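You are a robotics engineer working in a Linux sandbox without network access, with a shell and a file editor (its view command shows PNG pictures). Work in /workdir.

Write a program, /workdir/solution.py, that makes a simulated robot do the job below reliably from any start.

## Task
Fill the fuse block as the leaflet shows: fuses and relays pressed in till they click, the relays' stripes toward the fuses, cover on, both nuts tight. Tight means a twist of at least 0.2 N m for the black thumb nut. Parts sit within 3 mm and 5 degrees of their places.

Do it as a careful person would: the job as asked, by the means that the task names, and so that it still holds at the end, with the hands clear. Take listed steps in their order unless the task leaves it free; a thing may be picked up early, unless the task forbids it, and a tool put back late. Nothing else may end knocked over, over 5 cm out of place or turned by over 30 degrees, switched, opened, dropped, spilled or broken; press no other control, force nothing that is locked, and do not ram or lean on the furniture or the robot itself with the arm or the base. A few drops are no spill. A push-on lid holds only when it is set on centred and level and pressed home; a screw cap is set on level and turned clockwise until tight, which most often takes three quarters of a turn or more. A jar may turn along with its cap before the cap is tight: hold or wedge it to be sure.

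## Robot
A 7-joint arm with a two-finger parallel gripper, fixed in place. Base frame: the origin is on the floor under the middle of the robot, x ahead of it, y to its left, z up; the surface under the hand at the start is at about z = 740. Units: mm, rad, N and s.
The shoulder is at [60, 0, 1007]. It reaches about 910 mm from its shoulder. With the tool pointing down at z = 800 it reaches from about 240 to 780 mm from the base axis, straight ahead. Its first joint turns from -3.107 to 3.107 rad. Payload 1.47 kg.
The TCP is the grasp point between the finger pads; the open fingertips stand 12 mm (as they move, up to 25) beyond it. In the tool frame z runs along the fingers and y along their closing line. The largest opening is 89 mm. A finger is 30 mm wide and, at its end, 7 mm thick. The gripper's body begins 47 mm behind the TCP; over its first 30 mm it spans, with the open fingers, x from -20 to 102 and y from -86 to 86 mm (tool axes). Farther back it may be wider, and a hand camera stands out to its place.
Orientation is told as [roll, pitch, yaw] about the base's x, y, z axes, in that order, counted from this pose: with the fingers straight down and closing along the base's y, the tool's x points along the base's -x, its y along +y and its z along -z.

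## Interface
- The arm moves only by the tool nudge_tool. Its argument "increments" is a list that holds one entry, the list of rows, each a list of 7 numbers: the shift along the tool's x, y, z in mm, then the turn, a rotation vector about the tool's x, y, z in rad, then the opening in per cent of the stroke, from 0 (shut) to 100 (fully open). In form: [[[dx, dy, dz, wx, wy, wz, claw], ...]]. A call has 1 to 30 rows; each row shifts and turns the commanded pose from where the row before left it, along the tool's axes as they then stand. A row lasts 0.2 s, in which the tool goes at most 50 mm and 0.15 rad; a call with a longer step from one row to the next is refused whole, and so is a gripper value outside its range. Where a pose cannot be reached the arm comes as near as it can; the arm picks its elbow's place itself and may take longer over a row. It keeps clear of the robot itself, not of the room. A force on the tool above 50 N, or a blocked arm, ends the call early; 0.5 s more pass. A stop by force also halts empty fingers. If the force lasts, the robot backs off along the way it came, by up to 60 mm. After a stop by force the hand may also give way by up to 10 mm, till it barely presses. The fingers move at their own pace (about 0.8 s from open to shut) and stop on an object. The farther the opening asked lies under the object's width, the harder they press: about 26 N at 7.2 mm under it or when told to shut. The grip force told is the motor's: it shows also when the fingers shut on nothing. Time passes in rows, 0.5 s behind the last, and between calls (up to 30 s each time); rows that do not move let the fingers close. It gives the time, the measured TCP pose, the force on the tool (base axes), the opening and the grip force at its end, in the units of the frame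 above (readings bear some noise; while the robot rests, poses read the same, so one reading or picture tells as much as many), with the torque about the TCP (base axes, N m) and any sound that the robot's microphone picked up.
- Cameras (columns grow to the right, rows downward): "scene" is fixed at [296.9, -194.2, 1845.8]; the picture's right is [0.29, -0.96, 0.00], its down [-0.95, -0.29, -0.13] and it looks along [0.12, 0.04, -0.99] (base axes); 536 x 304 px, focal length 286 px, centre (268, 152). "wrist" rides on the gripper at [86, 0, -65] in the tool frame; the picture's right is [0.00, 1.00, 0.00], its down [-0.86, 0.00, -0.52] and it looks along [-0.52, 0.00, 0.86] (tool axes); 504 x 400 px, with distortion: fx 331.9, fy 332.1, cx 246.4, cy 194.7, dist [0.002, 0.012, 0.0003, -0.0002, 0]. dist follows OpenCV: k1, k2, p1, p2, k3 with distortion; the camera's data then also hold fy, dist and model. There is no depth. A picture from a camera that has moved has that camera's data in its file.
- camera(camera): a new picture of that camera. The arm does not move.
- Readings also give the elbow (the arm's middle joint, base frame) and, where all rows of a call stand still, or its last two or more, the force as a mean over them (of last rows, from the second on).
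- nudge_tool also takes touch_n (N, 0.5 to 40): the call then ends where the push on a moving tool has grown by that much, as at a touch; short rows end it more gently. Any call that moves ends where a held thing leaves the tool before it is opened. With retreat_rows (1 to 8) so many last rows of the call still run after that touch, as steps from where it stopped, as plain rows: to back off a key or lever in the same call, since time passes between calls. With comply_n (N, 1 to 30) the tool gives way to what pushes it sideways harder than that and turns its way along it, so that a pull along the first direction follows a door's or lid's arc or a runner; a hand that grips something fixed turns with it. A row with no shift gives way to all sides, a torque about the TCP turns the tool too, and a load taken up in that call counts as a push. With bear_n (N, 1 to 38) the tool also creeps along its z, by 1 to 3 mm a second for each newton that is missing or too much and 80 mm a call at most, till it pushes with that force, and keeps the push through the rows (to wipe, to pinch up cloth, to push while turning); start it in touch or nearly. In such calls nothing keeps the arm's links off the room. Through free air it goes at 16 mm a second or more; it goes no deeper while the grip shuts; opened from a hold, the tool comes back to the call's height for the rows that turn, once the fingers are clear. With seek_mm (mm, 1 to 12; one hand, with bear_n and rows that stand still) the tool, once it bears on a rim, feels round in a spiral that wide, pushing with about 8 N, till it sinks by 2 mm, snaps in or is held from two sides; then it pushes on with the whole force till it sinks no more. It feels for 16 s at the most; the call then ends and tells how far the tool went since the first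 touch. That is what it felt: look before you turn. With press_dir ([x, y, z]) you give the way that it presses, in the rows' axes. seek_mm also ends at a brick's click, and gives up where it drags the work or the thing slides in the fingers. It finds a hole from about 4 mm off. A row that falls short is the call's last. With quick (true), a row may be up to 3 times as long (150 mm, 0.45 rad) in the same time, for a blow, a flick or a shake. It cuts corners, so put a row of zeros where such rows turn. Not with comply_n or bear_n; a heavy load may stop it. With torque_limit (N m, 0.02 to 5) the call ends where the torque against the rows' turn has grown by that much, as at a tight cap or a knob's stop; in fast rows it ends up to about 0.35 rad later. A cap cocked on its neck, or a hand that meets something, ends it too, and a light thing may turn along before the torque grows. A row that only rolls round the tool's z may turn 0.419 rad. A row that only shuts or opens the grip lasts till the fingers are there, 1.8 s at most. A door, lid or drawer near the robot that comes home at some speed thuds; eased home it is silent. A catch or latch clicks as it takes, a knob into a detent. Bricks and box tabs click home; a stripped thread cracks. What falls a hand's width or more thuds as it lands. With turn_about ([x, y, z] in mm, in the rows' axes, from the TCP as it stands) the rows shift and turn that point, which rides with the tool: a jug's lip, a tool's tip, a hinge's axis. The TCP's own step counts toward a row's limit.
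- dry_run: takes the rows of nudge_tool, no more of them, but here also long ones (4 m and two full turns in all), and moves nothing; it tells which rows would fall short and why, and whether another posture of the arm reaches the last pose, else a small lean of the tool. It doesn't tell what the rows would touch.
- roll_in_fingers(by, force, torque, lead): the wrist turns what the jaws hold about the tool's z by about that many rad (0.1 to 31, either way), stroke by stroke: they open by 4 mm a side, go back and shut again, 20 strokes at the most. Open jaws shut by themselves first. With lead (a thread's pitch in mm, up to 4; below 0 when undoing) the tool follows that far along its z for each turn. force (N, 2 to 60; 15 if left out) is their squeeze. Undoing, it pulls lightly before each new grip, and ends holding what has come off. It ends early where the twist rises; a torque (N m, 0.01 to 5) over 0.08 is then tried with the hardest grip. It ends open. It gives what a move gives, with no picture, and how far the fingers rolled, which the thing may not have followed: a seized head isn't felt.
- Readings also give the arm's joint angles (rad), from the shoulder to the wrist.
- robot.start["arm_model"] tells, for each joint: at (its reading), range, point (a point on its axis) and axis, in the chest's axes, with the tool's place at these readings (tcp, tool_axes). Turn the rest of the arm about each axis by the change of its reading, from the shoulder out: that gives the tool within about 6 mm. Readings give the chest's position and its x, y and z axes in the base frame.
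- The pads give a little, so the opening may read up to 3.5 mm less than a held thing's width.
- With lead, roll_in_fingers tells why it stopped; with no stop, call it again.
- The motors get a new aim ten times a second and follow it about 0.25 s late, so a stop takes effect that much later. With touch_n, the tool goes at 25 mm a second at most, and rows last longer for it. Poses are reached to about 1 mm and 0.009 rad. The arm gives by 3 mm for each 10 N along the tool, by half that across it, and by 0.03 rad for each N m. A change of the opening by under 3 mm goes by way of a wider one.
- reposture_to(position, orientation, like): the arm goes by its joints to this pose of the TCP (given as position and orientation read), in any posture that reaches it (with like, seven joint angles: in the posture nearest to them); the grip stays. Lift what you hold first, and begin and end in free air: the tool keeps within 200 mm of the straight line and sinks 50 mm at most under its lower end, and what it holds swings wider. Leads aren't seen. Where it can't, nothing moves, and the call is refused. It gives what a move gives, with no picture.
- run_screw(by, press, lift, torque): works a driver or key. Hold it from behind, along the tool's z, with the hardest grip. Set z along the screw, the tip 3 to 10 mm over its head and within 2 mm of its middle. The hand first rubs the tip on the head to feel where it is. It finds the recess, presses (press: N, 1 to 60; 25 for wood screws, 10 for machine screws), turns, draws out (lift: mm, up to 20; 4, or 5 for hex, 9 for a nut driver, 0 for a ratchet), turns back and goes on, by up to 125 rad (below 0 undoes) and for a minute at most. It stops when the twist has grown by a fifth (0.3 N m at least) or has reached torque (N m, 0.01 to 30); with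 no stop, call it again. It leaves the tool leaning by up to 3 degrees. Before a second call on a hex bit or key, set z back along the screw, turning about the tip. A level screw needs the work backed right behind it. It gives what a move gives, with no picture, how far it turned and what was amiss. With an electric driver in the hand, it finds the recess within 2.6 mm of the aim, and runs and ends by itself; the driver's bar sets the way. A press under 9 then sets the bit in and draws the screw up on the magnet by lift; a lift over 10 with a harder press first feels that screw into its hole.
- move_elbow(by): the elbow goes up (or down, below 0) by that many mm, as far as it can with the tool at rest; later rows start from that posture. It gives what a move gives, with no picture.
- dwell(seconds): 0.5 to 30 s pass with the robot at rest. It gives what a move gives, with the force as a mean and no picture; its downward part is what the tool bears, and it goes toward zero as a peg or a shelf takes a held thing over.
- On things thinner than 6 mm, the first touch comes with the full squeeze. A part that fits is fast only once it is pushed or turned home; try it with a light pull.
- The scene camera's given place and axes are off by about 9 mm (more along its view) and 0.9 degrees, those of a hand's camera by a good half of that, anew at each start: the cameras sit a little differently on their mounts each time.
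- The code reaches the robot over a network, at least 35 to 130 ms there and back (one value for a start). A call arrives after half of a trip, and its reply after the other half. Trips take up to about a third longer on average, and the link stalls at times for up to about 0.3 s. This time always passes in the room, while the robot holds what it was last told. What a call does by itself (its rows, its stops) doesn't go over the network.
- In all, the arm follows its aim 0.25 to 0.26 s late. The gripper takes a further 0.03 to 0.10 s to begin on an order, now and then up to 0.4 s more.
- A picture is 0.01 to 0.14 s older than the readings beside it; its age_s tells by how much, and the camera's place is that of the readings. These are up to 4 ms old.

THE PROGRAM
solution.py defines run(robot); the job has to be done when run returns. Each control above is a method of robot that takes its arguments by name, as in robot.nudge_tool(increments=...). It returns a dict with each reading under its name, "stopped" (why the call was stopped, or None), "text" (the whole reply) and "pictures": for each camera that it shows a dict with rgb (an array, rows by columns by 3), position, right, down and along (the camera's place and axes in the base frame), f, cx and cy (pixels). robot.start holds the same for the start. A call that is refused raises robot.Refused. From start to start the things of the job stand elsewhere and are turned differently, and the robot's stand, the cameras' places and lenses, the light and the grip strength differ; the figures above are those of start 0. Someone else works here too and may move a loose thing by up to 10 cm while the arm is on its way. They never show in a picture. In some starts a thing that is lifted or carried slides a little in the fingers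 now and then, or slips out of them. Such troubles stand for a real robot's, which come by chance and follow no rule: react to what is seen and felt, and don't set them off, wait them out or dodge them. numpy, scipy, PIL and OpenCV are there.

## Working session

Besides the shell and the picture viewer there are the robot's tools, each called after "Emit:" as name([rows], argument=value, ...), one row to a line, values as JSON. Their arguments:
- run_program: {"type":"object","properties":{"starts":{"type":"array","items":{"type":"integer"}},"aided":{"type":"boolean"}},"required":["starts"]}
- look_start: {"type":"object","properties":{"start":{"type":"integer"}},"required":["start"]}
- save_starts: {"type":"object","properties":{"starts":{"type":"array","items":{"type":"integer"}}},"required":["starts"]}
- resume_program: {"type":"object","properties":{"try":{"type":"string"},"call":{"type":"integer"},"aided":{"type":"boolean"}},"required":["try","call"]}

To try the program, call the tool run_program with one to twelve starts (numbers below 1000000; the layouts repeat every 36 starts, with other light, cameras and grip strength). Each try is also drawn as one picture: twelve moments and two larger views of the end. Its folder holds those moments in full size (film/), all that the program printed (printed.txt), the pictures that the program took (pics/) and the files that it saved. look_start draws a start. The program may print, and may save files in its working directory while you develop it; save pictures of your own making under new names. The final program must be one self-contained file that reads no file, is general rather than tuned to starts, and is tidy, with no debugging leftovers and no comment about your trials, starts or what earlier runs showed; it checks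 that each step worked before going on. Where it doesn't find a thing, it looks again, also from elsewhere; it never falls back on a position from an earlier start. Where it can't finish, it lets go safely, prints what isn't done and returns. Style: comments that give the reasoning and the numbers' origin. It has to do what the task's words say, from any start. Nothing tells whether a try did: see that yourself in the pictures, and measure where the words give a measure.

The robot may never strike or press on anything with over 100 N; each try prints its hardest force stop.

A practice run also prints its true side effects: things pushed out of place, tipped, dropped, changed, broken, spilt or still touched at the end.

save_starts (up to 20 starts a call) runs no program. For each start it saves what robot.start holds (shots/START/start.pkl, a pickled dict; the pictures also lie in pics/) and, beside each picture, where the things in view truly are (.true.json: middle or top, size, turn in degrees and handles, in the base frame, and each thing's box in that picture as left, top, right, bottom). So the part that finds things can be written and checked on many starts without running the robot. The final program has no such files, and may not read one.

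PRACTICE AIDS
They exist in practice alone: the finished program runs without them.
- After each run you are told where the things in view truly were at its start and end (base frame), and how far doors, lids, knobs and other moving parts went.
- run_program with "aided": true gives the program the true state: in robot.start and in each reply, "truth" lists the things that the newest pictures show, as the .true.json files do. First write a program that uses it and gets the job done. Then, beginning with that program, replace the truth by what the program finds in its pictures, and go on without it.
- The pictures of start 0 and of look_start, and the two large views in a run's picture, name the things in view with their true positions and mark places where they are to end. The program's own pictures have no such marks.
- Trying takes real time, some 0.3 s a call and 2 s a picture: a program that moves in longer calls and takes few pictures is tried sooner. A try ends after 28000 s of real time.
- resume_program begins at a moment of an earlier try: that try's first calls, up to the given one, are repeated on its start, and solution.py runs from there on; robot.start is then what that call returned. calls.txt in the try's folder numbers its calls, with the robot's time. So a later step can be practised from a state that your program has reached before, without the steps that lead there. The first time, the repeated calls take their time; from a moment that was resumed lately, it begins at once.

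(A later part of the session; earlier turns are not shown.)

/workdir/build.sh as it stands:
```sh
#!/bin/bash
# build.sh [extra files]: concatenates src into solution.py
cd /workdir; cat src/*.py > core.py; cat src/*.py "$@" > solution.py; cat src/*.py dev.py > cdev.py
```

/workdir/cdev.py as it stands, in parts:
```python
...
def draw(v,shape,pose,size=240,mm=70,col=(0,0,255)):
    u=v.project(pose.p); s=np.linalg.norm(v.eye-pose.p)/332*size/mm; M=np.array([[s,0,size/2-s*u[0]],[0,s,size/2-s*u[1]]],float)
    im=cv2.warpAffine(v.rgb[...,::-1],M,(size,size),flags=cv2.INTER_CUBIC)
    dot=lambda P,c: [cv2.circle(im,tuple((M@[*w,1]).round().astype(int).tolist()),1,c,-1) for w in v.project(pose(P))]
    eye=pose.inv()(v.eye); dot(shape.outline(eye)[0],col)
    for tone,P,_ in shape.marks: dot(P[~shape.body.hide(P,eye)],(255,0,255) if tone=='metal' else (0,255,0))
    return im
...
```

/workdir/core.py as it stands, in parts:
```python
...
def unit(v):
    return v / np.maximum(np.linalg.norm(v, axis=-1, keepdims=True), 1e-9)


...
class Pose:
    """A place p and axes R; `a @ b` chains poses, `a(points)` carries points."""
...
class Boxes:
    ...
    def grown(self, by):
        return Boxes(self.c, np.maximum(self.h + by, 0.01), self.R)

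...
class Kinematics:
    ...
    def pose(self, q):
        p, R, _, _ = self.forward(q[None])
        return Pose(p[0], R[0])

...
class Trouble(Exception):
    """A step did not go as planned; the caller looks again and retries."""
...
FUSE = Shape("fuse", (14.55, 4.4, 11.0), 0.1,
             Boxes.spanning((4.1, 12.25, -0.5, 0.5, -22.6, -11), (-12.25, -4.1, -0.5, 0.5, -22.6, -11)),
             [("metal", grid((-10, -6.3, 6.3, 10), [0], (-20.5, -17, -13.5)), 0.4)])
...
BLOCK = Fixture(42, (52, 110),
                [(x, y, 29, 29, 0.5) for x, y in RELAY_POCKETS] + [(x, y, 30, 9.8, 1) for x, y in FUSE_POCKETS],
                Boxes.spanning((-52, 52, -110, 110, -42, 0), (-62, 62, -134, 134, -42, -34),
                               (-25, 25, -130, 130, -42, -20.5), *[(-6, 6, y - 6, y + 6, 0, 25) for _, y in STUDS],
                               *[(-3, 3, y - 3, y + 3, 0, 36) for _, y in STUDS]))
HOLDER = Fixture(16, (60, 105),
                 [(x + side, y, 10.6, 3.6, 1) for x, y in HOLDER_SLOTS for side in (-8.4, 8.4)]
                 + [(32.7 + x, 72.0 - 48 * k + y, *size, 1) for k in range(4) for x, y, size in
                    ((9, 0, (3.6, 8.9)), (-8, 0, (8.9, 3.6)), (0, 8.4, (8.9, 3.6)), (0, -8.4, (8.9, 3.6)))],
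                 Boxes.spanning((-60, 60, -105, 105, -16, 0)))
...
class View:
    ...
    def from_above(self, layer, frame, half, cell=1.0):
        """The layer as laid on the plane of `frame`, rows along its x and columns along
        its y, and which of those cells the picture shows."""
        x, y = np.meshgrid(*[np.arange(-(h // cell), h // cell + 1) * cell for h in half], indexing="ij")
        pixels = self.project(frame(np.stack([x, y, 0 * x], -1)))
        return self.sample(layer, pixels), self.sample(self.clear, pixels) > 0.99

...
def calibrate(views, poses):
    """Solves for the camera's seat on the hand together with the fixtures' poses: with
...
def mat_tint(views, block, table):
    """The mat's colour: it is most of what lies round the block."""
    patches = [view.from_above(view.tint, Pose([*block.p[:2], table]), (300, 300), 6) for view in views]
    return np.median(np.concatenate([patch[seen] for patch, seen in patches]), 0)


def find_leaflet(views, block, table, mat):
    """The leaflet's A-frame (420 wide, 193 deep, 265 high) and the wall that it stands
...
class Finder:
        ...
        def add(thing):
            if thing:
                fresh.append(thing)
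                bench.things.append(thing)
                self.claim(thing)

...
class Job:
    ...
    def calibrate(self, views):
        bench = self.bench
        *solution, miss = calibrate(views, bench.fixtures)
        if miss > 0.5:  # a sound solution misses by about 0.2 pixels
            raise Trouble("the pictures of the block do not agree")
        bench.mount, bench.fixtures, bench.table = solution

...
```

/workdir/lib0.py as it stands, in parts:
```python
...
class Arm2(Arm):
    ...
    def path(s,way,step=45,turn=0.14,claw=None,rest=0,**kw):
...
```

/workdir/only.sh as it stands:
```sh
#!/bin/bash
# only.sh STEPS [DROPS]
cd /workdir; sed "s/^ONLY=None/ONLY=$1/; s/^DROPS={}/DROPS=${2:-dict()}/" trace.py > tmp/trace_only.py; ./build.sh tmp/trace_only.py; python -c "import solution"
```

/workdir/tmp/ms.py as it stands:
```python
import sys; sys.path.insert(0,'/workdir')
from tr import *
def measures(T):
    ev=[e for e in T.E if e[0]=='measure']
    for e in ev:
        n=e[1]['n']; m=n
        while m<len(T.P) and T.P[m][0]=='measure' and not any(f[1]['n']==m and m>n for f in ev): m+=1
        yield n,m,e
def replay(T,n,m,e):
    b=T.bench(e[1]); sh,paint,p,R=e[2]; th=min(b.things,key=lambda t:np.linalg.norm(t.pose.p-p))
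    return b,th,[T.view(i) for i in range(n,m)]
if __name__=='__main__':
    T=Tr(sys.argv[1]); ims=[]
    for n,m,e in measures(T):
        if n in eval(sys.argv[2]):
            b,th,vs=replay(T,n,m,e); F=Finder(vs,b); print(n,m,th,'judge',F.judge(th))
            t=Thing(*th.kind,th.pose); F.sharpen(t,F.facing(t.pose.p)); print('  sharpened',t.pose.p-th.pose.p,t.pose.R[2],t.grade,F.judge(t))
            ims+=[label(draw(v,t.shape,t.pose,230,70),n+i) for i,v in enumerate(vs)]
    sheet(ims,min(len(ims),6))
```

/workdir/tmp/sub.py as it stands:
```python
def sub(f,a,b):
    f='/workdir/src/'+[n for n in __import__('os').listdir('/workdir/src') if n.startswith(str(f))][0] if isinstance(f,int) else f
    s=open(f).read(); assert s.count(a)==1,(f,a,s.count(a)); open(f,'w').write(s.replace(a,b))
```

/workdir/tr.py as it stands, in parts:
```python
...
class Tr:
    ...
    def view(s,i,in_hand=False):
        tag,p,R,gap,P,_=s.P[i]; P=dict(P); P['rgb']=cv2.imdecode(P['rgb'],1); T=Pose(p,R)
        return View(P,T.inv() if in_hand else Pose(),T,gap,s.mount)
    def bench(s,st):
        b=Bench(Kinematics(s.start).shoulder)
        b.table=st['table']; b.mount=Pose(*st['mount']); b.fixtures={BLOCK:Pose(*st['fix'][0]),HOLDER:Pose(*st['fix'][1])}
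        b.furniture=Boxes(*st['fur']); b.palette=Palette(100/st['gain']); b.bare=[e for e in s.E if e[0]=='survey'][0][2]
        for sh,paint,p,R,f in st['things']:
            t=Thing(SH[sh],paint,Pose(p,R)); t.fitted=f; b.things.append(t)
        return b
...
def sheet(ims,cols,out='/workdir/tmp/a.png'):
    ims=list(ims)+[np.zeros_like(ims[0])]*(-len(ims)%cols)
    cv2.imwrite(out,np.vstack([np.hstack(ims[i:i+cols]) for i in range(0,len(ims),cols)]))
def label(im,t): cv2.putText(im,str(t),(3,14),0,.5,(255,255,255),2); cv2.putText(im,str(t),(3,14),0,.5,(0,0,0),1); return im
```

View /workdir/tmp/a.png

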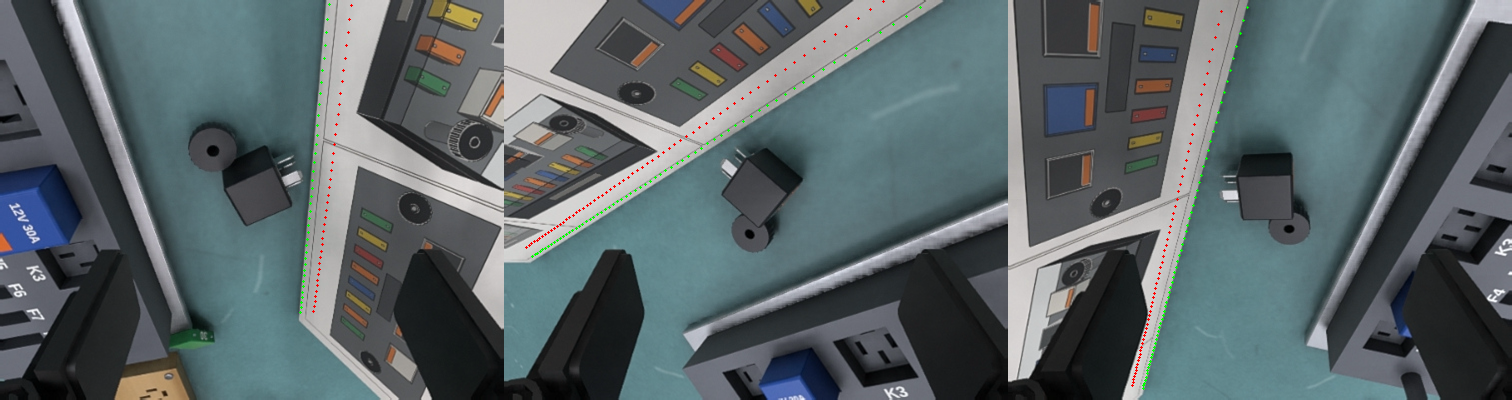

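```bash
cd /workdir && python - <<'E'
import sys; sys.path.insert(0,'tmp')
from sub import sub
sub(50,'''def find_leaflet(views, block, table, mat):''','''def find_leaflet(views, block, table):''')
sub(50,'''    frame = Pose([*block((200, 0, 0))[:2], table], block.R)
''','''    frame, mat = Pose([*block((200, 0, 0))[:2], table], block.R), mat_tint(views, block, table)
''')
sub(50,'''    slope = np.arctan2(193 / 2, 265)''','''    if score < 0.6:  # the foot itself correlates by 0.9
        raise Trouble("the leaflet was not found")
    slope = np.arctan2(193 / 2, 265)''')
sub(50,"    return score, (card + Boxes","    return (card + Boxes")
sub(80,'''        block = bench.fixtures[BLOCK]
        bench.furniture = find_leaflet(views, block, bench.table, mat_tint(views, block, bench.table))[1]
''','''        # Before the calibration, places are up to 15 mm off.
        bench.furniture = find_leaflet(views, bench.fixtures[BLOCK], bench.table).grown(10)
''')
sub(80,'''        self.calibrate(close)
''','''        self.calibrate(views + close)
        bench.furniture = find_leaflet(views + close, bench.fixtures[BLOCK], bench.table)
''')
E
./only.sh None
```

```text
(no output)
```

Emit:
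run_program(starts=[59,60,61], aided=true)

```text
start 59: the program ran to its end; ended at 1810 s after 1129 calls; force stops 0; side effects: none; picture: runs/029_start59/film.png
truly, at the start (base frame, mm): clear cover middle [625.0, 400.0, 763.0], turned -63.0 degrees; black relay middle [672.0, -77.0, 760.0], turned -157.0 degrees; blue relay middle [683.0, -152.0, 760.0], turned 17.0 degrees; black relay middle [740.0, -278.0, 760.0], turned 63.0 degrees; white relay middle [648.0, -411.0, 760.0], turned -88.0 degrees; green blade fuse middle [653.0, -240.0, 744.0], turned 22.0 degrees; yellow blade fuse middle [405.0, 113.0, 744.0], turned 178.0 degrees; red blade fuse middle [367.0, -321.0, 744.0], turned -3.0 degrees; orange blade fuse middle [445.0, -91.0, 744.0], turned 8.0 degrees; blue blade fuse middle [442.0, -241.0, 744.0], turned -84.0 degrees; yellow blade fuse middle [681.0, 35.0, 744.0], turned 43.0 degrees; orange blade fuse middle [379.0, -1.0, 744.0], turned 178.0 degrees; green blade fuse middle [293.0, -322.0, 744.0], turned 48.0 degrees; black thumb nut middle [432.0, 280.0, 747.0], turned 17.0 degrees; black thumb nut middle [682.0, 141.0, 747.0], turned 123.0 degrees
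truly, at the end (base frame, mm): clear cover middle [569.0, 29.0, 805.0], turned -90.0 degrees; black relay middle [597.0, 93.0, 782.0], turned -90.0 degrees; blue relay middle [597.0, 51.0, 782.0], turned -90.0 degrees; black relay middle [597.0, 9.0, 782.0], turned -90.0 degrees; white relay middle [597.0, -33.0, 782.0], turned -90.0 degrees; green blade fuse middle [544.0, 100.0, 778.0], turned 90.0 degrees; yellow blade fuse middle [544.0, 0.0, 778.0], turned 90.0 degrees; red blade fuse middle [543.0, 60.0, 778.0], turned 90.0 degrees; orange blade fuse middle [544.0, 40.0, 778.0], turned 90.0 degrees; blue blade fuse middle [543.0, 20.0, 778.0], turned 90.0 degrees; yellow blade fuse middle [543.0, 80.0, 779.0], turned 90.0 degrees; orange blade fuse middle [543.0, -20.0, 779.0], turned 90.0 degrees; green blade fuse middle [544.0, -40.0, 778.0], turned 90.0 degrees; black thumb nut middle [570.0, -66.0, 817.0], turned -43.0 degrees; black thumb nut middle [570.0, 126.0, 817.0], turned 47.0 degrees
All parts clicked, the cover is on and both nuts are tight.

start 60: the program ran to its end; ended at 1832 s after 1051 calls; force stops 0; side effects: none; picture: runs/029_start60/film.png
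truly, at the start (base frame, mm): clear cover middle [550.0, 480.0, 763.0], turned 15.0 degrees; black relay middle [682.0, -262.0, 760.0], turned 176.0 degrees; blue relay middle [433.0, -100.0, 754.0], turned 10.0 degrees; black relay middle [673.0, -88.0, 754.0], turned -89.0 degrees; white relay middle [447.0, 12.0, 760.0], turned 84.0 degrees; green blade fuse middle [438.0, 93.0, 744.0], turned -92.0 degrees; yellow blade fuse middle [513.0, 356.0, 744.0], turned -77.0 degrees; red blade fuse middle [711.0, -141.0, 744.0], turned 115.0 degrees; orange blade fuse middle [711.0, -79.0, 744.0], turned -165.0 degrees; blue blade fuse middle [623.0, -312.0, 744.0], turned -40.0 degrees; yellow blade fuse middle [376.0, 43.0, 744.0], turned 13.0 degrees; orange blade fuse middle [626.0, -25.0, 744.0], turned -141.0 degrees; green blade fuse middle [345.0, -263.0, 744.0], turned -65.0 degrees; black thumb nut middle [687.0, 203.0, 747.0], turned -58.0 degrees; black thumb nut middle [423.0, 142.0, 747.0], turned 76.0 degrees
truly, at the end (base frame, mm): clear cover middle [571.0, 129.0, 805.0], turned 90.0 degrees; black relay middle [597.0, 109.0, 782.0], turned -90.0 degrees; blue relay middle [597.0, 151.0, 782.0], turned -90.0 degrees; black relay middle [597.0, 193.0, 782.0], turned -90.0 degrees; white relay middle [597.0, 67.0, 782.0], turned -90.0 degrees; green blade fuse middle [543.0, 200.0, 778.0], turned -90.0 degrees; yellow blade fuse middle [543.0, 100.0, 779.0], turned 90.0 degrees; red blade fuse middle [544.0, 160.0, 778.0], turned 90.0 degrees; orange blade fuse middle [544.0, 80.0, 778.0], turned 90.0 degrees; blue blade fuse middle [544.0, 120.0, 778.0], turned 90.0 degrees; yellow blade fuse middle [543.0, 180.0, 779.0], turned 90.0 degrees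; orange blade fuse middle [544.0, 140.0, 778.0], turned 90.0 degrees; green blade fuse middle [543.0, 60.0, 779.0], turned -90.0 degrees; black thumb nut middle [570.0, 226.0, 817.0], turned 2.0 degrees; black thumb nut middle [570.0, 34.0, 817.0], turned 12.0 degrees
All parts clicked, the cover is on and both nuts are tight.

start 61: the program ran to its end; ended at 1749 s after 1043 calls; force stops 0; side effects: none; picture: runs/029_start61/film.png
truly, at the start (base frame, mm): clear cover middle [705.0, 365.0, 763.0], turned 73.0 degrees; black relay middle [666.0, -228.0, 760.0], turned 69.0 degrees; blue relay middle [667.0, -2.0, 760.0], turned -171.0 degrees; black relay middle [380.0, -309.0, 760.0], turned 171.0 degrees; white relay middle [667.0, -131.0, 760.0], turned -98.0 degrees; green blade fuse middle [387.0, 106.0, 744.0], turned -39.0 degrees; yellow blade fuse middle [464.0, 60.0, 744.0], turned -133.0 degrees; red blade fuse middle [444.0, -172.0, 744.0], turned 3.0 degrees; orange blade fuse middle [381.0, -40.0, 744.0], turned -74.0 degrees; blue blade fuse middle [403.0, -245.0, 744.0], turned 144.0 degrees; yellow blade fuse middle [367.0, -185.0, 744.0], turned -163.0 degrees; orange blade fuse middle [449.0, -116.0, 744.0], turned 31.0 degrees; green blade fuse middle [723.0, -338.0, 744.0], turned -1.0 degrees; black thumb nut middle [637.0, 195.0, 747.0], turned -11.0 degrees; black thumb nut middle [334.0, 316.0, 747.0], turned -159.0 degrees; leaflet middle [852.0, 9.0, 873.0], turned -85.0 degrees
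truly, at the end (base frame, mm): clear cover middle [569.0, 31.0, 805.0], turned 90.0 degrees; black relay middle [597.0, 93.0, 782.0], turned -90.0 degrees; blue relay middle [597.0, 51.0, 782.0], turned -90.0 degrees; black relay middle [597.0, 9.0, 782.0], turned -90.0 degrees; white relay middle [597.0, -33.0, 782.0], turned -90.0 degrees; green blade fuse middle [543.0, 100.0, 778.0], turned 90.0 degrees; yellow blade fuse middle [544.0, 80.0, 778.0], turned 90.0 degrees; red blade fuse middle [543.0, 60.0, 778.0], turned 90.0 degrees; orange blade fuse middle [544.0, -20.0, 778.0], turned 90.0 degrees; blue blade fuse middle [544.0, 20.0, 778.0], turned 90.0 degrees; yellow blade fuse middle [543.0, 0.0, 779.0], turned 90.0 degrees; orange blade fuse middle [544.0, 40.0, 778.0], turned 90.0 degrees; green blade fuse middle [543.0, -40.0, 779.0], turned 90.0 degrees; black thumb nut middle [570.0, 126.0, 817.0], turned -53.0 degrees; black thumb nut middle [570.0, -66.0, 817.0], turned 134.0 degrees
All parts clicked, the cover is on and both nuts are tight.
```

```bash
cd /workdir; for r in runs/029*; do echo $r; grep -E "SLID|TROUBLE|CUT|LOST|heard|survey|search|shove|rough|tight|SWING" $r/trace.txt | cut -c1-150; tail -1 $r/trace.txt; done; echo; cat runs/029*/trace.txt runs/026_start56/trace.txt| grep -E "touch(17|27|28|36|40)" | awk '{$1="";print}' | sed 's/\[ */[/' | awk '{print $1,$4,$5}' | sort | uniq -c | sort -k2,2 -k3,3n | tr '\n' ';'
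```

```text
runs/029_start59
 108 survey 
 652  plan table w34 rough 0>0 A36 c1.6 [ 402.9 -368.9  744.8]
1394 end t=1810 pics 162
runs/029_start60
 107 survey 
 121  plan table w41 rough 0>0 A63 c1.1 [ 492.9 -339.5  754.8]
 367   hold #55 SLID [0.  0.  2.3] true-held [-1.6 -0.5 -0.6] tilt 0
 466  plan table w34 rough 0>0 A36 c2.0 [413.2 252.5 745.2]
 505   hold #73 SLID [0.  0.  3.5] true-held [-0.2 -0.5 -1.8] tilt 1
 710  plan table w34 rough 0>0 A36 c1.7 [ 492.9 -339.5  745.2]
1402 end t=1832 pics 163
runs/029_start61
 112 survey {'black nut': -1}
1055 survey 
1359 end t=1749 pics 164

      3 touch17 -0.4] snap;      2 touch17 -0.3] snap;      4 touch17 -0.2] snap;      6 touch17 -0.1] snap;      1 touch17 -0. ];      3 touch17 0. ];      1 touch17 0.1] snap;      1 touch17 2.3] snap;      1 touch27 -0.5] snap;      3 touch27 -0.1] snap;      1 touch27 0. ];      2 touch27 0.1] snap;      2 touch27 0.2] snap;      2 touch27 0.3] snap;      1 touch27 2.6] ;      2 touch27 2.6] snap;      1 touch27 2.8] snap;      1 touch27 3.3] ;      1 touch36 -0. ];      1 touch36 0. ];
```

```bash
cd /workdir && cat runs/029*/trace.txt runs/026_start56/trace.txt | grep -E -B3 -A2 "touch(17|27|28|36|40) .*\] +$" | cut -c1-110 | head -40; echo; cat runs/029*/trace.txt runs/026_start56/trace.txt | grep -E "roll.*twist|roll [0-9.]+ None" | grep -v "roll 12" | cut -c1-110; cat runs/029*/trace.txt | grep -A1 "twist" | grep touch
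```

```text
 282     touch4 [ 0.8 -0.  11. ]   
 289     seek [-1.1 -0.5  5.6]    it sank and bears again, or is held from t
 293     touch3 [0.2 0.9 5.2]   
 295     touch27 [1.1 1.2 2.6]   
 298     touch36 [0.4 0.3 0. ]  snap 
 300 == relay K3 t=336
--
 188     touch4 [0.5 0.5 9.3]   
 198     seek [-1.   0.6  1.5] free  
 201     touch3 [0.6 0.9 3.9]   
 203     touch27 [2.  1.2 3.3]   
 204     touch36 [ 1.3  0.3 -0. ]  snap 
 205 == relay K4 t=322

1255     roll 1.868 the twist at the wrist rose to the torque asked for [0.7 0.8 0.8] 
1389     roll 1.902 the twist at the wrist rose to the torque asked for [-0.4  1.9 -0.7] 
1187     roll 2.391 the twist at the wrist rose to the torque asked for [-1.8 -0.8  0.7] 
1396     roll 1.449 the twist at the wrist rose to the torque asked for [-2.1  0.3 -0.4] 
1198     roll 1.868 the twist at the wrist rose to the torque asked for [1.2 0.3 0.2] 
1353     roll 2.251 the twist at the wrist rose to the torque asked for [ 1.8  0.1 -2.5] 
 907     roll 1.902 the twist at the wrist rose to the torque asked for [ 2.1  3.7 -0.2] 
1005     roll 1.92 the twist at the wrist rose to the torque asked for [-1.3 -0.1 -0.5] 
1258     touch3 [ 0.1 -0.1  0.2]   
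1391     touch3 [ 0.  -0.6  0.1]   
1190     touch3 [-0.7  0.4 -0.5]   
1398     touch3 [-0.2 -0.4 -0.4]   
1200     touch3 [0.2 0.2 0.3]   
1355     touch3 [-0.   0.   0.1]   
```

View /workdir/runs/029_start61/film.png

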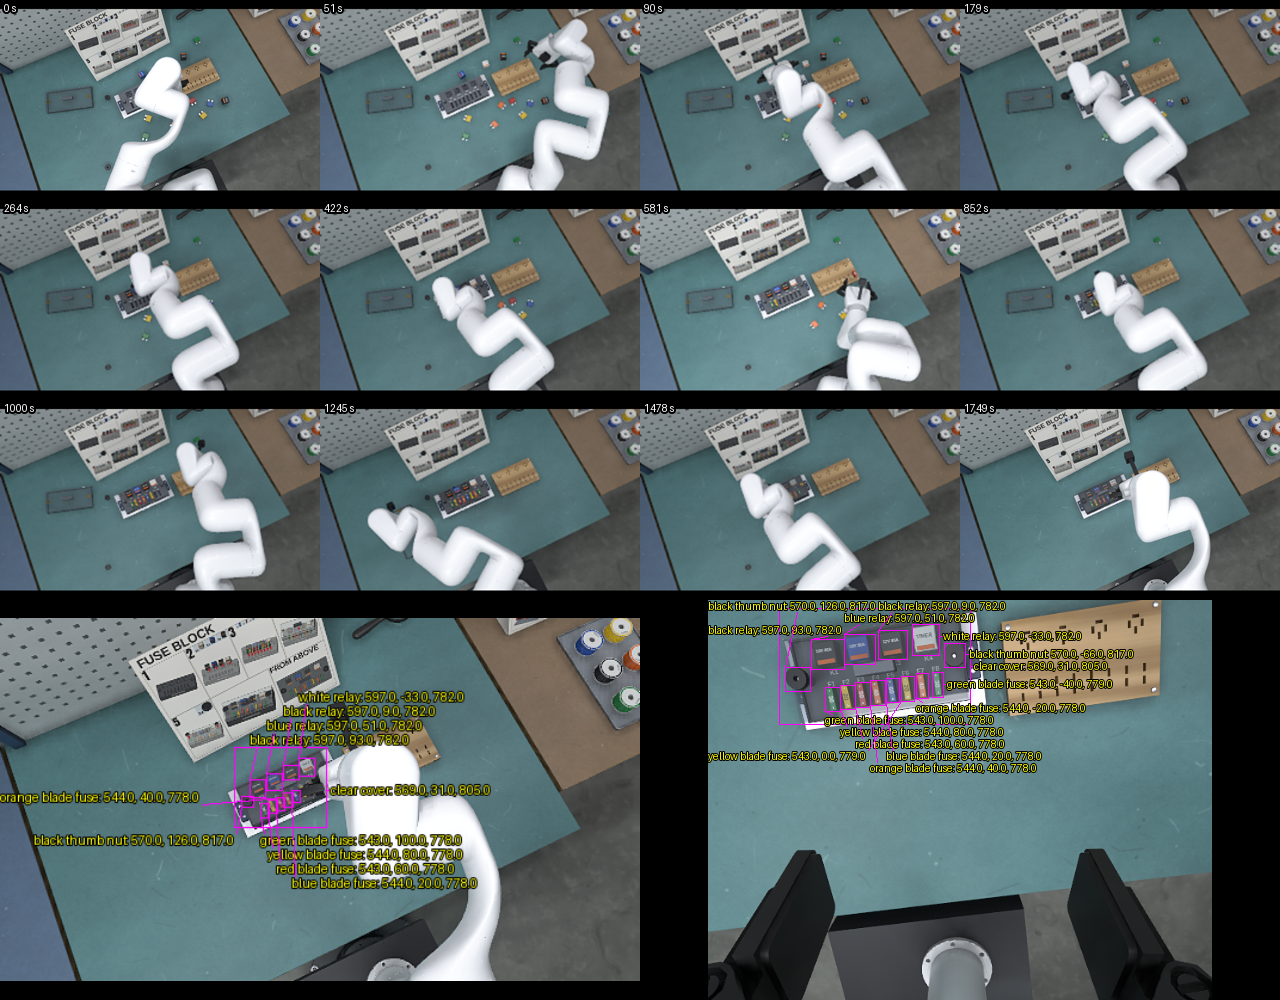

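```bash
cd /workdir && cat > tmp/z.py <<'E'
from ms import *
import glob,os
ims=[]; seen=set()
for r in sorted(glob.glob('/workdir/runs/02[1-9]*'))[::-1]:
    if not os.path.exists(r+'/trace.pkl'): continue
    T=Tr(r.split('/')[-1])
    if T.k%36 in seen: continue
    seen.add(T.k%36); e=[e for e in T.E if e[0]=='survey'][0]; b=T.bench(e[1]); F=b.furniture
    R=F.R[0]; plane=Pose(F.c[0]-2*R[:,0]+R@(0,-125,-85),np.transpose([-R[:,2],-R[:,1],-R[:,0]])); best=None
    for i in range(min(len(T.P),e[1]['n']+30)):
        v=T.view(i); patch,ok=v.from_above(v.rgb,plane,(36,64),.5)
        s=ok.mean()**3*abs(unit(v.eye-plane.p)@plane.R[:,2])/np.linalg.norm(v.eye-plane.p)**2
        if best is None or s>best[0]: best=s,patch
    ims.append(label(cv2.cvtColor(best[1],cv2.COLOR_RGB2BGR),T.k%36))
sheet(ims,6); print(sorted(seen))
E
python tmp/z.py
```

```text
[1, 3, 5, 6, 8, 9, 10, 11, 12, 13, 14, 16, 17, 18, 19, 20, 21, 22, 23, 24, 25]
```

View /workdir/tmp/a.png

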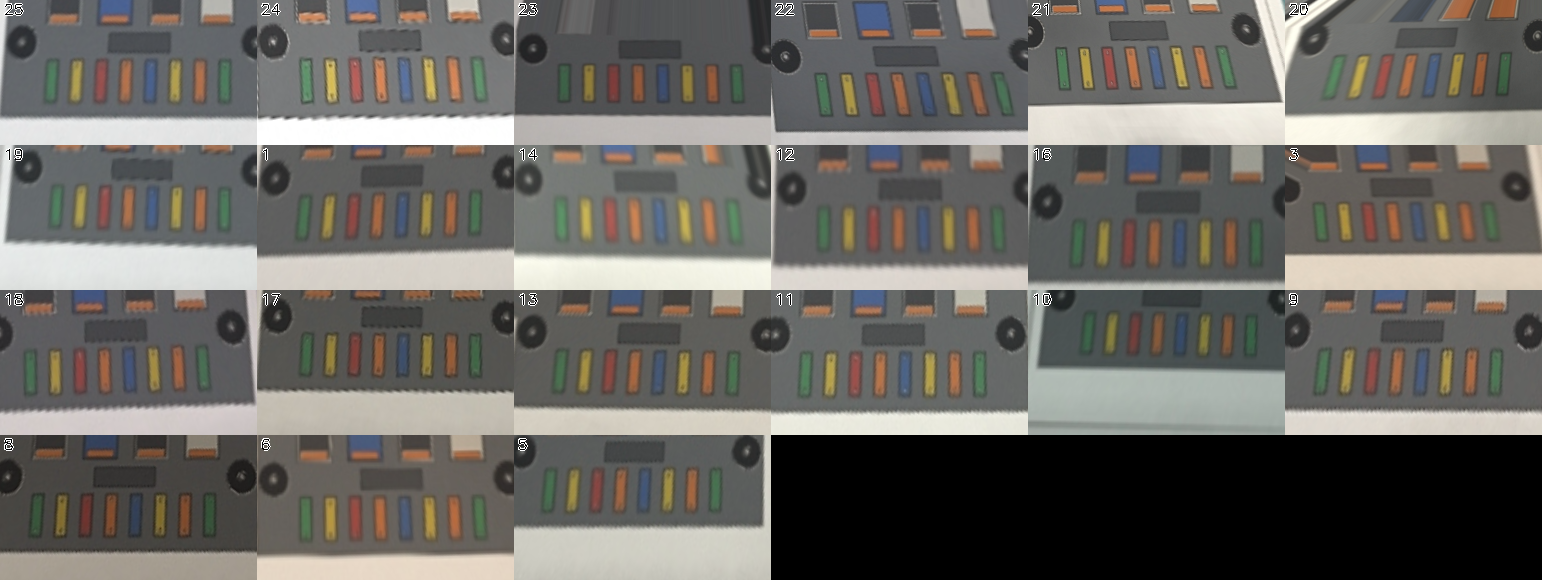

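Emit:
run_program(starts=[86,52,73,84,63,64], aided=true)

```text
start 86: the program ran to its end; ended at 2079 s after 1239 calls; force stops 0; side effects: none; picture: runs/030_start86/film.png
truly, at the start (base frame, mm): clear cover middle [535.0, 55.0, 763.0], turned 125.0 degrees; black relay middle [450.0, -440.0, 760.0], turned 15.0 degrees; blue relay middle [371.0, -276.0, 760.0], turned 143.0 degrees; black relay middle [337.0, -486.0, 760.0], turned -86.0 degrees; white relay middle [689.0, -183.0, 754.0], turned 167.0 degrees; green blade fuse middle [409.0, -570.0, 744.0], turned -104.0 degrees; yellow blade fuse middle [441.0, -351.0, 744.0], turned -23.0 degrees; red blade fuse middle [506.0, -415.0, 749.0], turned 80.0 degrees; orange blade fuse middle [605.0, -670.0, 744.0], turned 173.0 degrees; blue blade fuse middle [693.0, -476.0, 744.0], turned -95.0 degrees; yellow blade fuse middle [670.0, -320.0, 744.0], turned -65.0 degrees; orange blade fuse middle [491.0, -271.0, 747.0], turned 25.0 degrees; green blade fuse middle [349.0, -413.0, 744.0], turned 157.0 degrees; black thumb nut middle [335.0, -185.0, 747.0], turned 6.0 degrees; black thumb nut middle [380.0, -187.0, 747.0], turned -88.0 degrees
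truly, at the end (base frame, mm): clear cover middle [571.0, -271.0, 805.0], turned 90.0 degrees; black relay middle [597.0, -207.0, 782.0], turned -90.0 degrees; blue relay middle [597.0, -249.0, 782.0], turned -90.0 degrees; black relay middle [597.0, -291.0, 782.0], turned -90.0 degrees; green blade fuse middle [544.0, -340.0, 779.0], turned -90.0 degrees; yellow blade fuse middle [543.0, -300.0, 778.0], turned -90.0 degrees; red blade fuse middle [543.0, -240.0, 778.0], turned -90.0 degrees; orange blade fuse middle [543.0, -320.0, 778.0], turned -90.0 degrees; blue blade fuse middle [543.0, -280.0, 778.0], turned -90.0 degrees; yellow blade fuse middle [543.0, -220.0, 779.0], turned -90.0 degrees; orange blade fuse middle [543.0, -260.0, 778.0], turned -90.0 degrees; green blade fuse middle [543.0, -200.0, 778.0], turned -90.0 degrees; black thumb nut middle [570.0, -366.0, 817.0], turned -39.0 degrees; black thumb nut middle [570.0, -174.0, 817.0], turned -102.0 degrees
All parts clicked, the cover is on and both nuts are tight.

start 52: the program ran to its end; ended at 1943 s after 1193 calls; force stops 0; side effects: none; picture: runs/030_start52/film.png
truly, at the start (base frame, mm): clear cover middle [469.0, 224.0, 763.0], turned 54.0 degrees; black relay middle [638.0, -266.0, 760.0], turned -29.0 degrees; blue relay middle [763.0, -464.0, 760.0], turned -46.0 degrees; black relay middle [668.0, -128.0, 760.0], turned 166.0 degrees; white relay middle [456.0, -64.0, 760.0], turned 172.0 degrees; green blade fuse middle [418.0, 22.0, 744.0], turned -3.0 degrees; yellow blade fuse middle [618.0, 53.0, 744.0], turned 68.0 degrees; red blade fuse middle [465.0, -177.0, 744.0], turned -66.0 degrees; orange blade fuse middle [406.0, -290.0, 744.0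], turned 22.0 degrees; blue blade fuse middle [532.0, -260.0, 751.0], turned 90.0 degrees; yellow blade fuse middle [675.0, -331.0, 744.0], turned 1.0 degrees; orange blade fuse middle [683.0, -395.0, 744.0], turned 171.0 degrees; green blade fuse middle [418.0, -497.0, 744.0], turned 83.0 degrees; black thumb nut middle [645.0, 82.0, 747.0], turned 138.0 degrees; black thumb nut middle [688.0, 18.0, 747.0], turned -75.0 degrees
truly, at the end (base frame, mm): clear cover middle [571.0, -119.0, 805.0], turned -90.0 degrees; black relay middle [597.0, -141.0, 782.0], turned -90.0 degrees; blue relay middle [597.0, -99.0, 782.0], turned -90.0 degrees; black relay middle [597.0, -57.0, 782.0], turned -90.0 degrees; white relay middle [597.0, -183.0, 782.0], turned -90.0 degrees; green blade fuse middle [543.0, -50.0, 779.0], turned 90.0 degrees; yellow blade fuse middle [544.0, -70.0, 778.0], turned 90.0 degrees; red blade fuse middle [543.0, -90.0, 778.0], turned 90.0 degrees; orange blade fuse middle [543.0, -110.0, 779.0], turned 90.0 degrees; blue blade fuse middle [543.0, -130.0, 778.0], turned 90.0 degrees; yellow blade fuse middle [543.0, -150.0, 778.0], turned 90.0 degrees; orange blade fuse middle [543.0, -170.0, 778.0], turned 90.0 degrees; green blade fuse middle [544.0, -190.0, 778.0], turned 90.0 degrees; black thumb nut middle [570.0, -216.0, 817.0], turned 50.0 degrees; black thumb nut middle [570.0, -24.0, 817.0], turned -137.0 degrees
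fuse F3: the red fuse is no longer where it was
All parts clicked, the cover is on and both nuts are tight.

start 73: the program ran to its end; ended at 2062 s after 1266 calls; force stops 0; side effects: none; picture: runs/030_start73/film.png
truly, at the start (base frame, mm): clear cover middle [624.0, 160.0, 763.0], turned -128.0 degrees; black relay middle [647.0, -583.0, 760.0], turned -108.0 degrees; blue relay middle [431.0, -170.0, 760.0], turned -55.0 degrees; black relay middle [479.0, -386.0, 760.0], turned -107.0 degrees; white relay middle [399.0, -432.0, 760.0], turned 176.0 degrees; green blade fuse middle [712.0, -364.0, 744.0], turned 122.0 degrees; yellow blade fuse middle [527.0, -229.0, 744.0], turned 89.0 degrees; red blade fuse middle [576.0, -316.0, 749.0], turned 93.0 degrees; orange blade fuse middle [480.0, -294.0, 744.0], turned 166.0 degrees; blue blade fuse middle [374.0, -493.0, 744.0], turned -173.0 degrees; yellow blade fuse middle [639.0, -318.0, 749.0], turned 90.0 degrees; orange blade fuse middle [513.0, -510.0, 744.0], turned -60.0 degrees; green blade fuse middle [534.0, -639.0, 744.0], turned -130.0 degrees; black thumb nut middle [514.0, -55.0, 747.0], turned 156.0 degrees; black thumb nut middle [709.0, -181.0, 747.0], turned -147.0 degrees
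truly, at the end (base frame, mm): clear cover middle [621.0, -171.0, 805.0], turned -90.0 degrees; black relay middle [647.0, -191.0, 782.0], turned -90.0 degrees; blue relay middle [647.0, -149.0, 782.0], turned -90.0 degrees; black relay middle [647.0, -107.0, 782.0], turned -90.0 degrees; white relay middle [647.0, -233.0, 782.0], turned -90.0 degrees; green blade fuse middle [593.0, -100.0, 778.0], turned -90.0 degrees; yellow blade fuse middle [594.0, -120.0, 778.0], turned -90.0 degrees; red blade fuse middle [593.0, -140.0, 779.0], turned -90.0 degrees; orange blade fuse middle [594.0, -160.0, 778.0], turned -90.0 degrees; blue blade fuse middle [594.0, -180.0, 778.0], turned -90.0 degrees; yellow blade fuse middle [593.0, -200.0, 778.0], turned -90.0 degrees; orange blade fuse middle [593.0, -220.0, 779.0], turned 90.0 degrees; green blade fuse middle [594.0, -240.0, 778.0], turned -90.0 degrees; black thumb nut middle [620.0, -266.0, 817.0], turned 94.0 degrees; black thumb nut middle [620.0, -74.0, 817.0], turned -1.0 degrees
fuse F3: something is in the hand's way
fuse F3: something is in the hand's way
fuse F3: the red fuse slipped in the fingers
the cover: it slipped out of the fingers
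All parts clicked, the cover is on and both nuts are tight.

start 84: the program ran to its end; ended at 1903 s after 1235 calls; force stops 0; side effects: none; picture: runs/030_start84/film.png
truly, at the start (base frame, mm): clear cover middle [589.0, 192.0, 763.0], turned -93.0 degrees; black relay middle [645.0, -206.0, 760.0], turned -131.0 degrees; blue relay middle [698.0, -289.0, 760.0], turned -160.0 degrees; black relay middle [669.0, -515.0, 760.0], turned -150.0 degrees; white relay middle [633.0, -398.0, 760.0], turned 134.0 degrees; green blade fuse middle [422.0, -50.0, 744.0], turned 110.0 degrees; yellow blade fuse middle [610.0, -525.0, 744.0], turned 19.0 degrees; red blade fuse middle [424.0, -303.0, 744.0], turned 158.0 degrees; orange blade fuse middle [346.0, -241.0, 744.0], turned -177.0 degrees; blue blade fuse middle [578.0, -217.0, 749.0], turned 91.0 degrees; yellow blade fuse middle [696.0, -132.0, 744.0], turned -4.0 degrees; orange blade fuse middle [367.0, -167.0, 744.0], turned 156.0 degrees; green blade fuse middle [452.0, -215.0, 744.0], turned -78.0 degrees; black thumb nut middle [428.0, 66.0, 747.0], turned -149.0 degrees; black thumb nut middle [369.0, 4.0, 747.0], turned 120.0 degrees
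truly, at the end (base frame, mm): clear cover middle [570.0, -71.0, 805.0], turned 90.0 degrees; black relay middle [597.0, -7.0, 782.0], turned -90.0 degrees; blue relay middle [597.0, -49.0, 782.0], turned -90.0 degrees; black relay middle [597.0, -91.0, 782.0], turned -90.0 degrees; white relay middle [597.0, -133.0, 782.0], turned -90.0 degrees; green blade fuse middle [544.0, 0.0, 778.0], turned 90.0 degrees; yellow blade fuse middle [543.0, -100.0, 778.0], turned 90.0 degrees; red blade fuse middle [543.0, -40.0, 778.0], turned 90.0 degrees; orange blade fuse middle [544.0, -120.0, 778.0], turned 90.0 degrees; blue blade fuse middle [544.0, -80.0, 778.0], turned 90.0 degrees; yellow blade fuse middle [544.0, -20.0, 778.0], turned 90.0 degrees; orange blade fuse middle [543.0, -60.0, 779.0], turned 90.0 degrees; green blade fuse middle [543.0, -140.0, 778.0], turned 90.0 degrees; black thumb nut middle [570.0, 26.0, 817.0], turned -175.0 degrees; black thumb nut middle [570.0, -166.0, 817.0], turned 102.0 degrees
relay K2: the blue relay is no longer where it was
All parts clicked, the cover is on and both nuts are tight.

start 63: the program ran to its end; ended at 1900 s after 1076 calls; force stops 0; side effects: none; picture: runs/030_start63/film.png
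truly, at the start (base frame, mm): clear cover middle [583.0, 411.0, 763.0], turned 97.0 degrees; black relay middle [325.0, -208.0, 760.0], turned -82.0 degrees; blue relay middle [438.0, -140.0, 760.0], turned -19.0 degrees; black relay middle [697.0, 2.0, 760.0], turned 75.0 degrees; white relay middle [458.0, 140.0, 760.0], turned -103.0 degrees; green blade fuse middle [686.0, -184.0, 744.0], turned 72.0 degrees; yellow blade fuse middle [430.0, -345.0, 744.0], turned -118.0 degrees; red blade fuse middle [450.0, 10.0, 744.0], turned 22.0 degrees; orange blade fuse middle [709.0, -323.0, 744.0], turned -52.0 degrees; blue blade fuse middle [681.0, -116.0, 744.0], turned 19.0 degrees; yellow blade fuse middle [693.0, -256.0, 744.0], turned -138.0 degrees; orange blade fuse middle [622.0, -384.0, 744.0], turned -45.0 degrees; green blade fuse middle [558.0, -444.0, 744.0], turned 151.0 degrees; black thumb nut middle [661.0, 61.0, 747.0], turned 131.0 degrees; black thumb nut middle [408.0, 252.0, 747.0], turned -25.0 degrees
truly, at the end (base frame, mm): clear cover middle [571.0, 30.0, 805.0], turned 90.0 degrees; black relay middle [597.0, 9.0, 782.0], turned -90.0 degrees; blue relay middle [597.0, 51.0, 782.0], turned -90.0 degrees; black relay middle [597.0, 93.0, 782.0], turned -90.0 degrees; white relay middle [597.0, -33.0, 782.0], turned -90.0 degrees; green blade fuse middle [543.0, 100.0, 778.0], turned 90.0 degrees; yellow blade fuse middle [544.0, 0.0, 778.0], turned 90.0 degrees; red blade fuse middle [543.0, 60.0, 778.0], turned 90.0 degrees; orange blade fuse middle [544.0, 40.0, 778.0], turned 90.0 degrees; blue blade fuse middle [543.0, 20.0, 778.0], turned 90.0 degrees; yellow blade fuse middle [543.0, 80.0, 778.0], turned 90.0 degrees; orange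 blade fuse middle [543.0, -20.0, 778.0], turned 90.0 degrees; green blade fuse middle [544.0, -40.0, 778.0], turned 90.0 degrees; black thumb nut middle [570.0, 126.0, 817.0], turned 91.0 degrees; black thumb nut middle [570.0, -66.0, 817.0], turned -90.0 degrees
the second nut: the black nut is no longer where it was
All parts clicked, the cover is on and both nuts are tight.

start 64: the program ran to its end; ended at 970 s after 597 calls; force stops 0; side effects: none; picture: runs/030_start64/film.png
truly, at the start (base frame, mm): clear cover middle [560.0, 531.0, 763.0], turned -19.0 degrees; black relay middle [354.0, -42.0, 760.0], turned 174.0 degrees; blue relay middle [680.0, 183.0, 760.0], turned -116.0 degrees; black relay middle [679.0, -177.0, 760.0], turned -122.0 degrees; white relay middle [607.0, -182.0, 760.0], turned -125.0 degrees; green blade fuse middle [378.0, 244.0, 744.0], turned 165.0 degrees; yellow blade fuse middle [434.0, 109.0, 744.0], turned -176.0 degrees; red blade fuse middle [643.0, 24.0, 744.0], turned -50.0 degrees; orange blade fuse middle [617.0, 100.0, 752.0], turned 85.0 degrees; blue blade fuse middle [462.0, -63.0, 744.0], turned -165.0 degrees; yellow blade fuse middle [407.0, -126.0, 744.0], turned -107.0 degrees; orange blade fuse middle [358.0, 49.0, 744.0], turned 53.0 degrees; green blade fuse middle [397.0, 152.0, 744.0], turned 93.0 degrees; black thumb nut middle [483.0, 210.0, 747.0], turned -44.0 degrees; black thumb nut middle [403.0, 324.0, 747.0], turned -166.0 degrees
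truly, at the end (base frame, mm): clear cover middle [560.0, 531.0, 763.0], turned -19.0 degrees; black relay middle [597.0, 293.0, 782.0], turned -90.0 degrees; blue relay middle [597.0, 251.0, 782.0], turned -90.0 degrees; black relay middle [597.0, 209.0, 782.0], turned -90.0 degrees; white relay middle [597.0, 167.0, 782.0], turned -90.0 degrees; green blade fuse middle [378.0, 244.0, 744.0], turned 165.0 degrees; yellow blade fuse middle [544.0, 280.0, 778.0], turned 90.0 degrees; red blade fuse middle [544.0, 260.0, 778.0], turned -90.0 degrees; orange blade fuse middle [617.0, 100.0, 752.0], turned 85.0 degrees; blue blade fuse middle [462.0, -63.0, 744.0], turned -165.0 degrees; yellow blade fuse middle [407.0, -126.0, 744.0], turned -107.0 degrees; orange blade fuse middle [358.0, 49.0, 744.0], turned 53.0 degrees; green blade fuse middle [543.0, 300.0, 779.0], turned 90.0 degrees; black thumb nut middle [483.0, 210.0, 747.0], turned -44.0 degrees; black thumb nut middle [403.0, 324.0, 747.0], turned -166.0 degrees
fuse F1: the fuse does not go into the holder
fuse F4: no way to take the orange fuse
fuse F4: no way to take the orange fuse
fuse F4: no way to take the orange fuse
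fuse F4: no way to take the orange fuse
fuse F4: no way to take the orange fuse
fuse F4: no way to take the orange fuse
fuse F4: no way to take the orange fuse
fuse F4: no way to take the orange fuse
fuse F4: no way to take the orange fuse
fuse F4: no way to take the orange fuse
Stopped: fuse F4 could not be fitted.
Not done: fuse F4, fuse F5, fuse F6, fuse F7, fuse F8, the cover, the first nut, the second nut
```

```bash
cd /workdir; for r in runs/030*; do echo $r; grep -E "SLID|TROUBLE|CUT|LOST|heard|survey|search|shove|rough|tight|SWING" $r/trace.txt | cut -c1-130 | awk '{k=$0; sub(/^ *[0-9]+/,"",k); if(k!=p) print; p=k}'; done; cut -c1-130 runs/030_start64/trace.txt | sed -n '/== fuse F1/,/== fuse F2/p' | head -30
```

```text
runs/030_start52
 115 survey 
 153  plan table w39 rough -45>-45 A54 c1.9 [ 364.4 -397.   767.2]
 273  plan table w34 rough 0>0 A36 c1.8 [356.7 315.  745. ]
 354  plan table w34 rough 0>0 A36 c1.6 [548.7  99.  745. ]
 437   TROUBLE the red fuse is no longer where it was
 606  plan shove 43 [-1.  0.  0.] 60
runs/030_start63
 119 survey 
 366  plan table w34 rough 0>0 A36 c1.7 [444.7 360.4 744.5]
 719  plan table w34 rough 0>0 A36 c1.7 [ 428.5 -407.6  744.5]
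1010   TROUBLE the black nut is no longer where it was
runs/030_start64
 122 survey 
 304   TROUBLE the fuse does not go into the holder
 510   TROUBLE no way to take the orange fuse
 725   TROUBLE fuse F4 could not be fitted
runs/030_start73
 130 survey 
 220   hold #37 SLID [0.  0.1 6.1] true-held [ 0.7 -1.2 -3.4] tilt 1
 310  measure #48+3 green fuse LOST [ 709.2 -358.2  744.7] {'green fuse': -1}
 320 search [ 709.2 -358.2  744.7] 
 358   hold #64 SLID [0.  0.  2.9] true-held [ 0.3 -0.9 -1.4] tilt 0
 466  plan shove 0 [-1.  0.  0.] 60
 486   TROUBLE something is in the hand's way
 505  plan table w34 rough -12>-12 A11 c3.6 [ 430.2 -391.3  744.7]
 512   TROUBLE the red fuse slipped in the fingers
 517  measure #91+2 red fuse LOST [ 429.9 -391.4  748.3] {'red fuse': -1}
 527 search [ 429.9 -391.4  748.3] 
 721  plan shove 0 [ 1. -0.  0.] 30
 736  plan table w34 rough -9>12 A16 c2.9 [ 462.2 -239.3  744.7]
 883  plan table w34 rough 25>25 A17 c2.9 [ 430.2 -399.3  744.7]
 915   hold #159 SLID [0.  0.  5.9] true-held [ 1.8  0.4 -1.3] tilt 1
 975   TROUBLE it slipped out of the fingers
runs/030_start84
 132 survey 
 176   TROUBLE the blue relay is no longer where it was
 605  plan shove 0 [ 1. -0.  0.] 100
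runs/030_start86
 120 survey 
 174  measure #28+3 blue relay LOST [ 370.5 -276.   767. ] {'blue relay': -1}
 183 search [ 370.5 -276.   767. ] 
 406  plan table w34 rough 0>0 A36 c1.6 [ 331.3 -340.2  744.8]
 611  plan table w34 rough 25>25 A17 c2.9 [ 395.3 -444.2  744.8]
 695  plan table w34 rough 0>0 A36 c1.6 [ 403.3 -388.2  744.8]
 779  plan shove 57 [-1. -0.  0.] 100
 793  plan table w34 rough 38>38 A13 c3.6 [ 395.3 -436.2  744.8]
 264 == fuse F1 t=360
 269  measure #43+2 green fuse [397.4 158.1 744.7] d [ 0.  -0.3  0. ] zax -0.00 g0.69 
 270  plan slot w29 -38>52 A45 c1.9 [ 520.3 -123.6  769.9]
 276     touch3 [ 0.2  0.6 -0.9]   
 278   pick #46 hover 0.78/1.00 e [0.  0.5 0.1] gap 29.5 true-held [-0.1 -0.4 -1.1] tilt 90
 283   hold #47  true-held [ 0.2 -1.  -0.8] tilt 3
 292     touch2 [-0.4 -0.4  7. ]   
 294     touch2 [0.1 1.3 9.6]   
 296     touch2 [ 0.3 -2.   9.3]   
 301     touch2 [0.8 2.8 9.3]   
 303     touch2 [ 0.4 -3.3  9.1]   
 304   TROUBLE the fuse does not go into the holder
 304   recover gap 29.3 [ 520.8 -101.7  796.1]
 310     touch2 [-0.5 -0.2 -0.1]   
 317  measure #48+2 green fuse [397.3 157.8 744.7] d [-0.1 -0.3  0. ] zax -0.00 g0.74 
 318  plan slot w29 45>-45 A49 c2.4 [ 520.3 -123.6  769.9]
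 324     touch3 [ 1.6  0.4 -1.1]   
 327   pick #51 hover 1.23/1.00 e [ 0.3  0.4 -0. ] gap 29.1 true-held [ 0.1 -0.6 -1.2] tilt 90
 333   hold #52  true-held [-1.1 -0.5 -0. ] tilt 1
 336     touch2 [0.2 0.7 0. ] free  
 343  measure #53+2 green fuse [ 520.9 -122.6  768.3] d [ 0.6  0.9 -0.1] zax 1.00 g0.91 
 343  plan place w9 0>0 A348 c0.3 [543.6 300.4 784.5]
 347     touch3 [0.9 0.3 0.5] free  
 349   pick #56 hover 0.39/1.00 e [1.  0.1 0.3] gap 9.2 true-held [-0.4 -0.5 -1.1] tilt 1
 352   hold #57  true-held [ 0.8 -0.7 -0.1] tilt 1
 357     touch4 [ 0.7 -0.4  8.7]   
 363     seek [-1.5 -1.4  0.3]  snap  it sank and bears again, or is held from t
 366     touch3 [-0.8 -0.1  1. ]   
 367 == fuse F2 t=535
```

```bash
cd /workdir && cat > tmp/z.py <<'E'
from ms import *
T=Tr('030_start64')
M=[(n,m,e) for n,m,e in measures(T) if e[2][1]=='orange']; ims=[]
for n,m,e in M[:3]:
    b,th,vs=replay(T,n,m,e); ims+=[label(draw(v,FUSE,th.pose,380,110),n+i) for i,v in enumerate(vs)]
print(th.pose.p,th.pose.R,b.fixtures[BLOCK].p,b.fixtures[HOLDER].p,b.fixtures[HOLDER].R[:,0])
sheet(ims[:4],4)
E
python tmp/z.py
```

```text
[612.24 102.43 753.06] [[-0.32  0.   -0.95]
 [-0.95  0.    0.32]
 [ 0.    1.    0.  ]] [570.56 230.35 782.31] [552.72 -39.58 756.31] [ 1. -0.  0.]
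```

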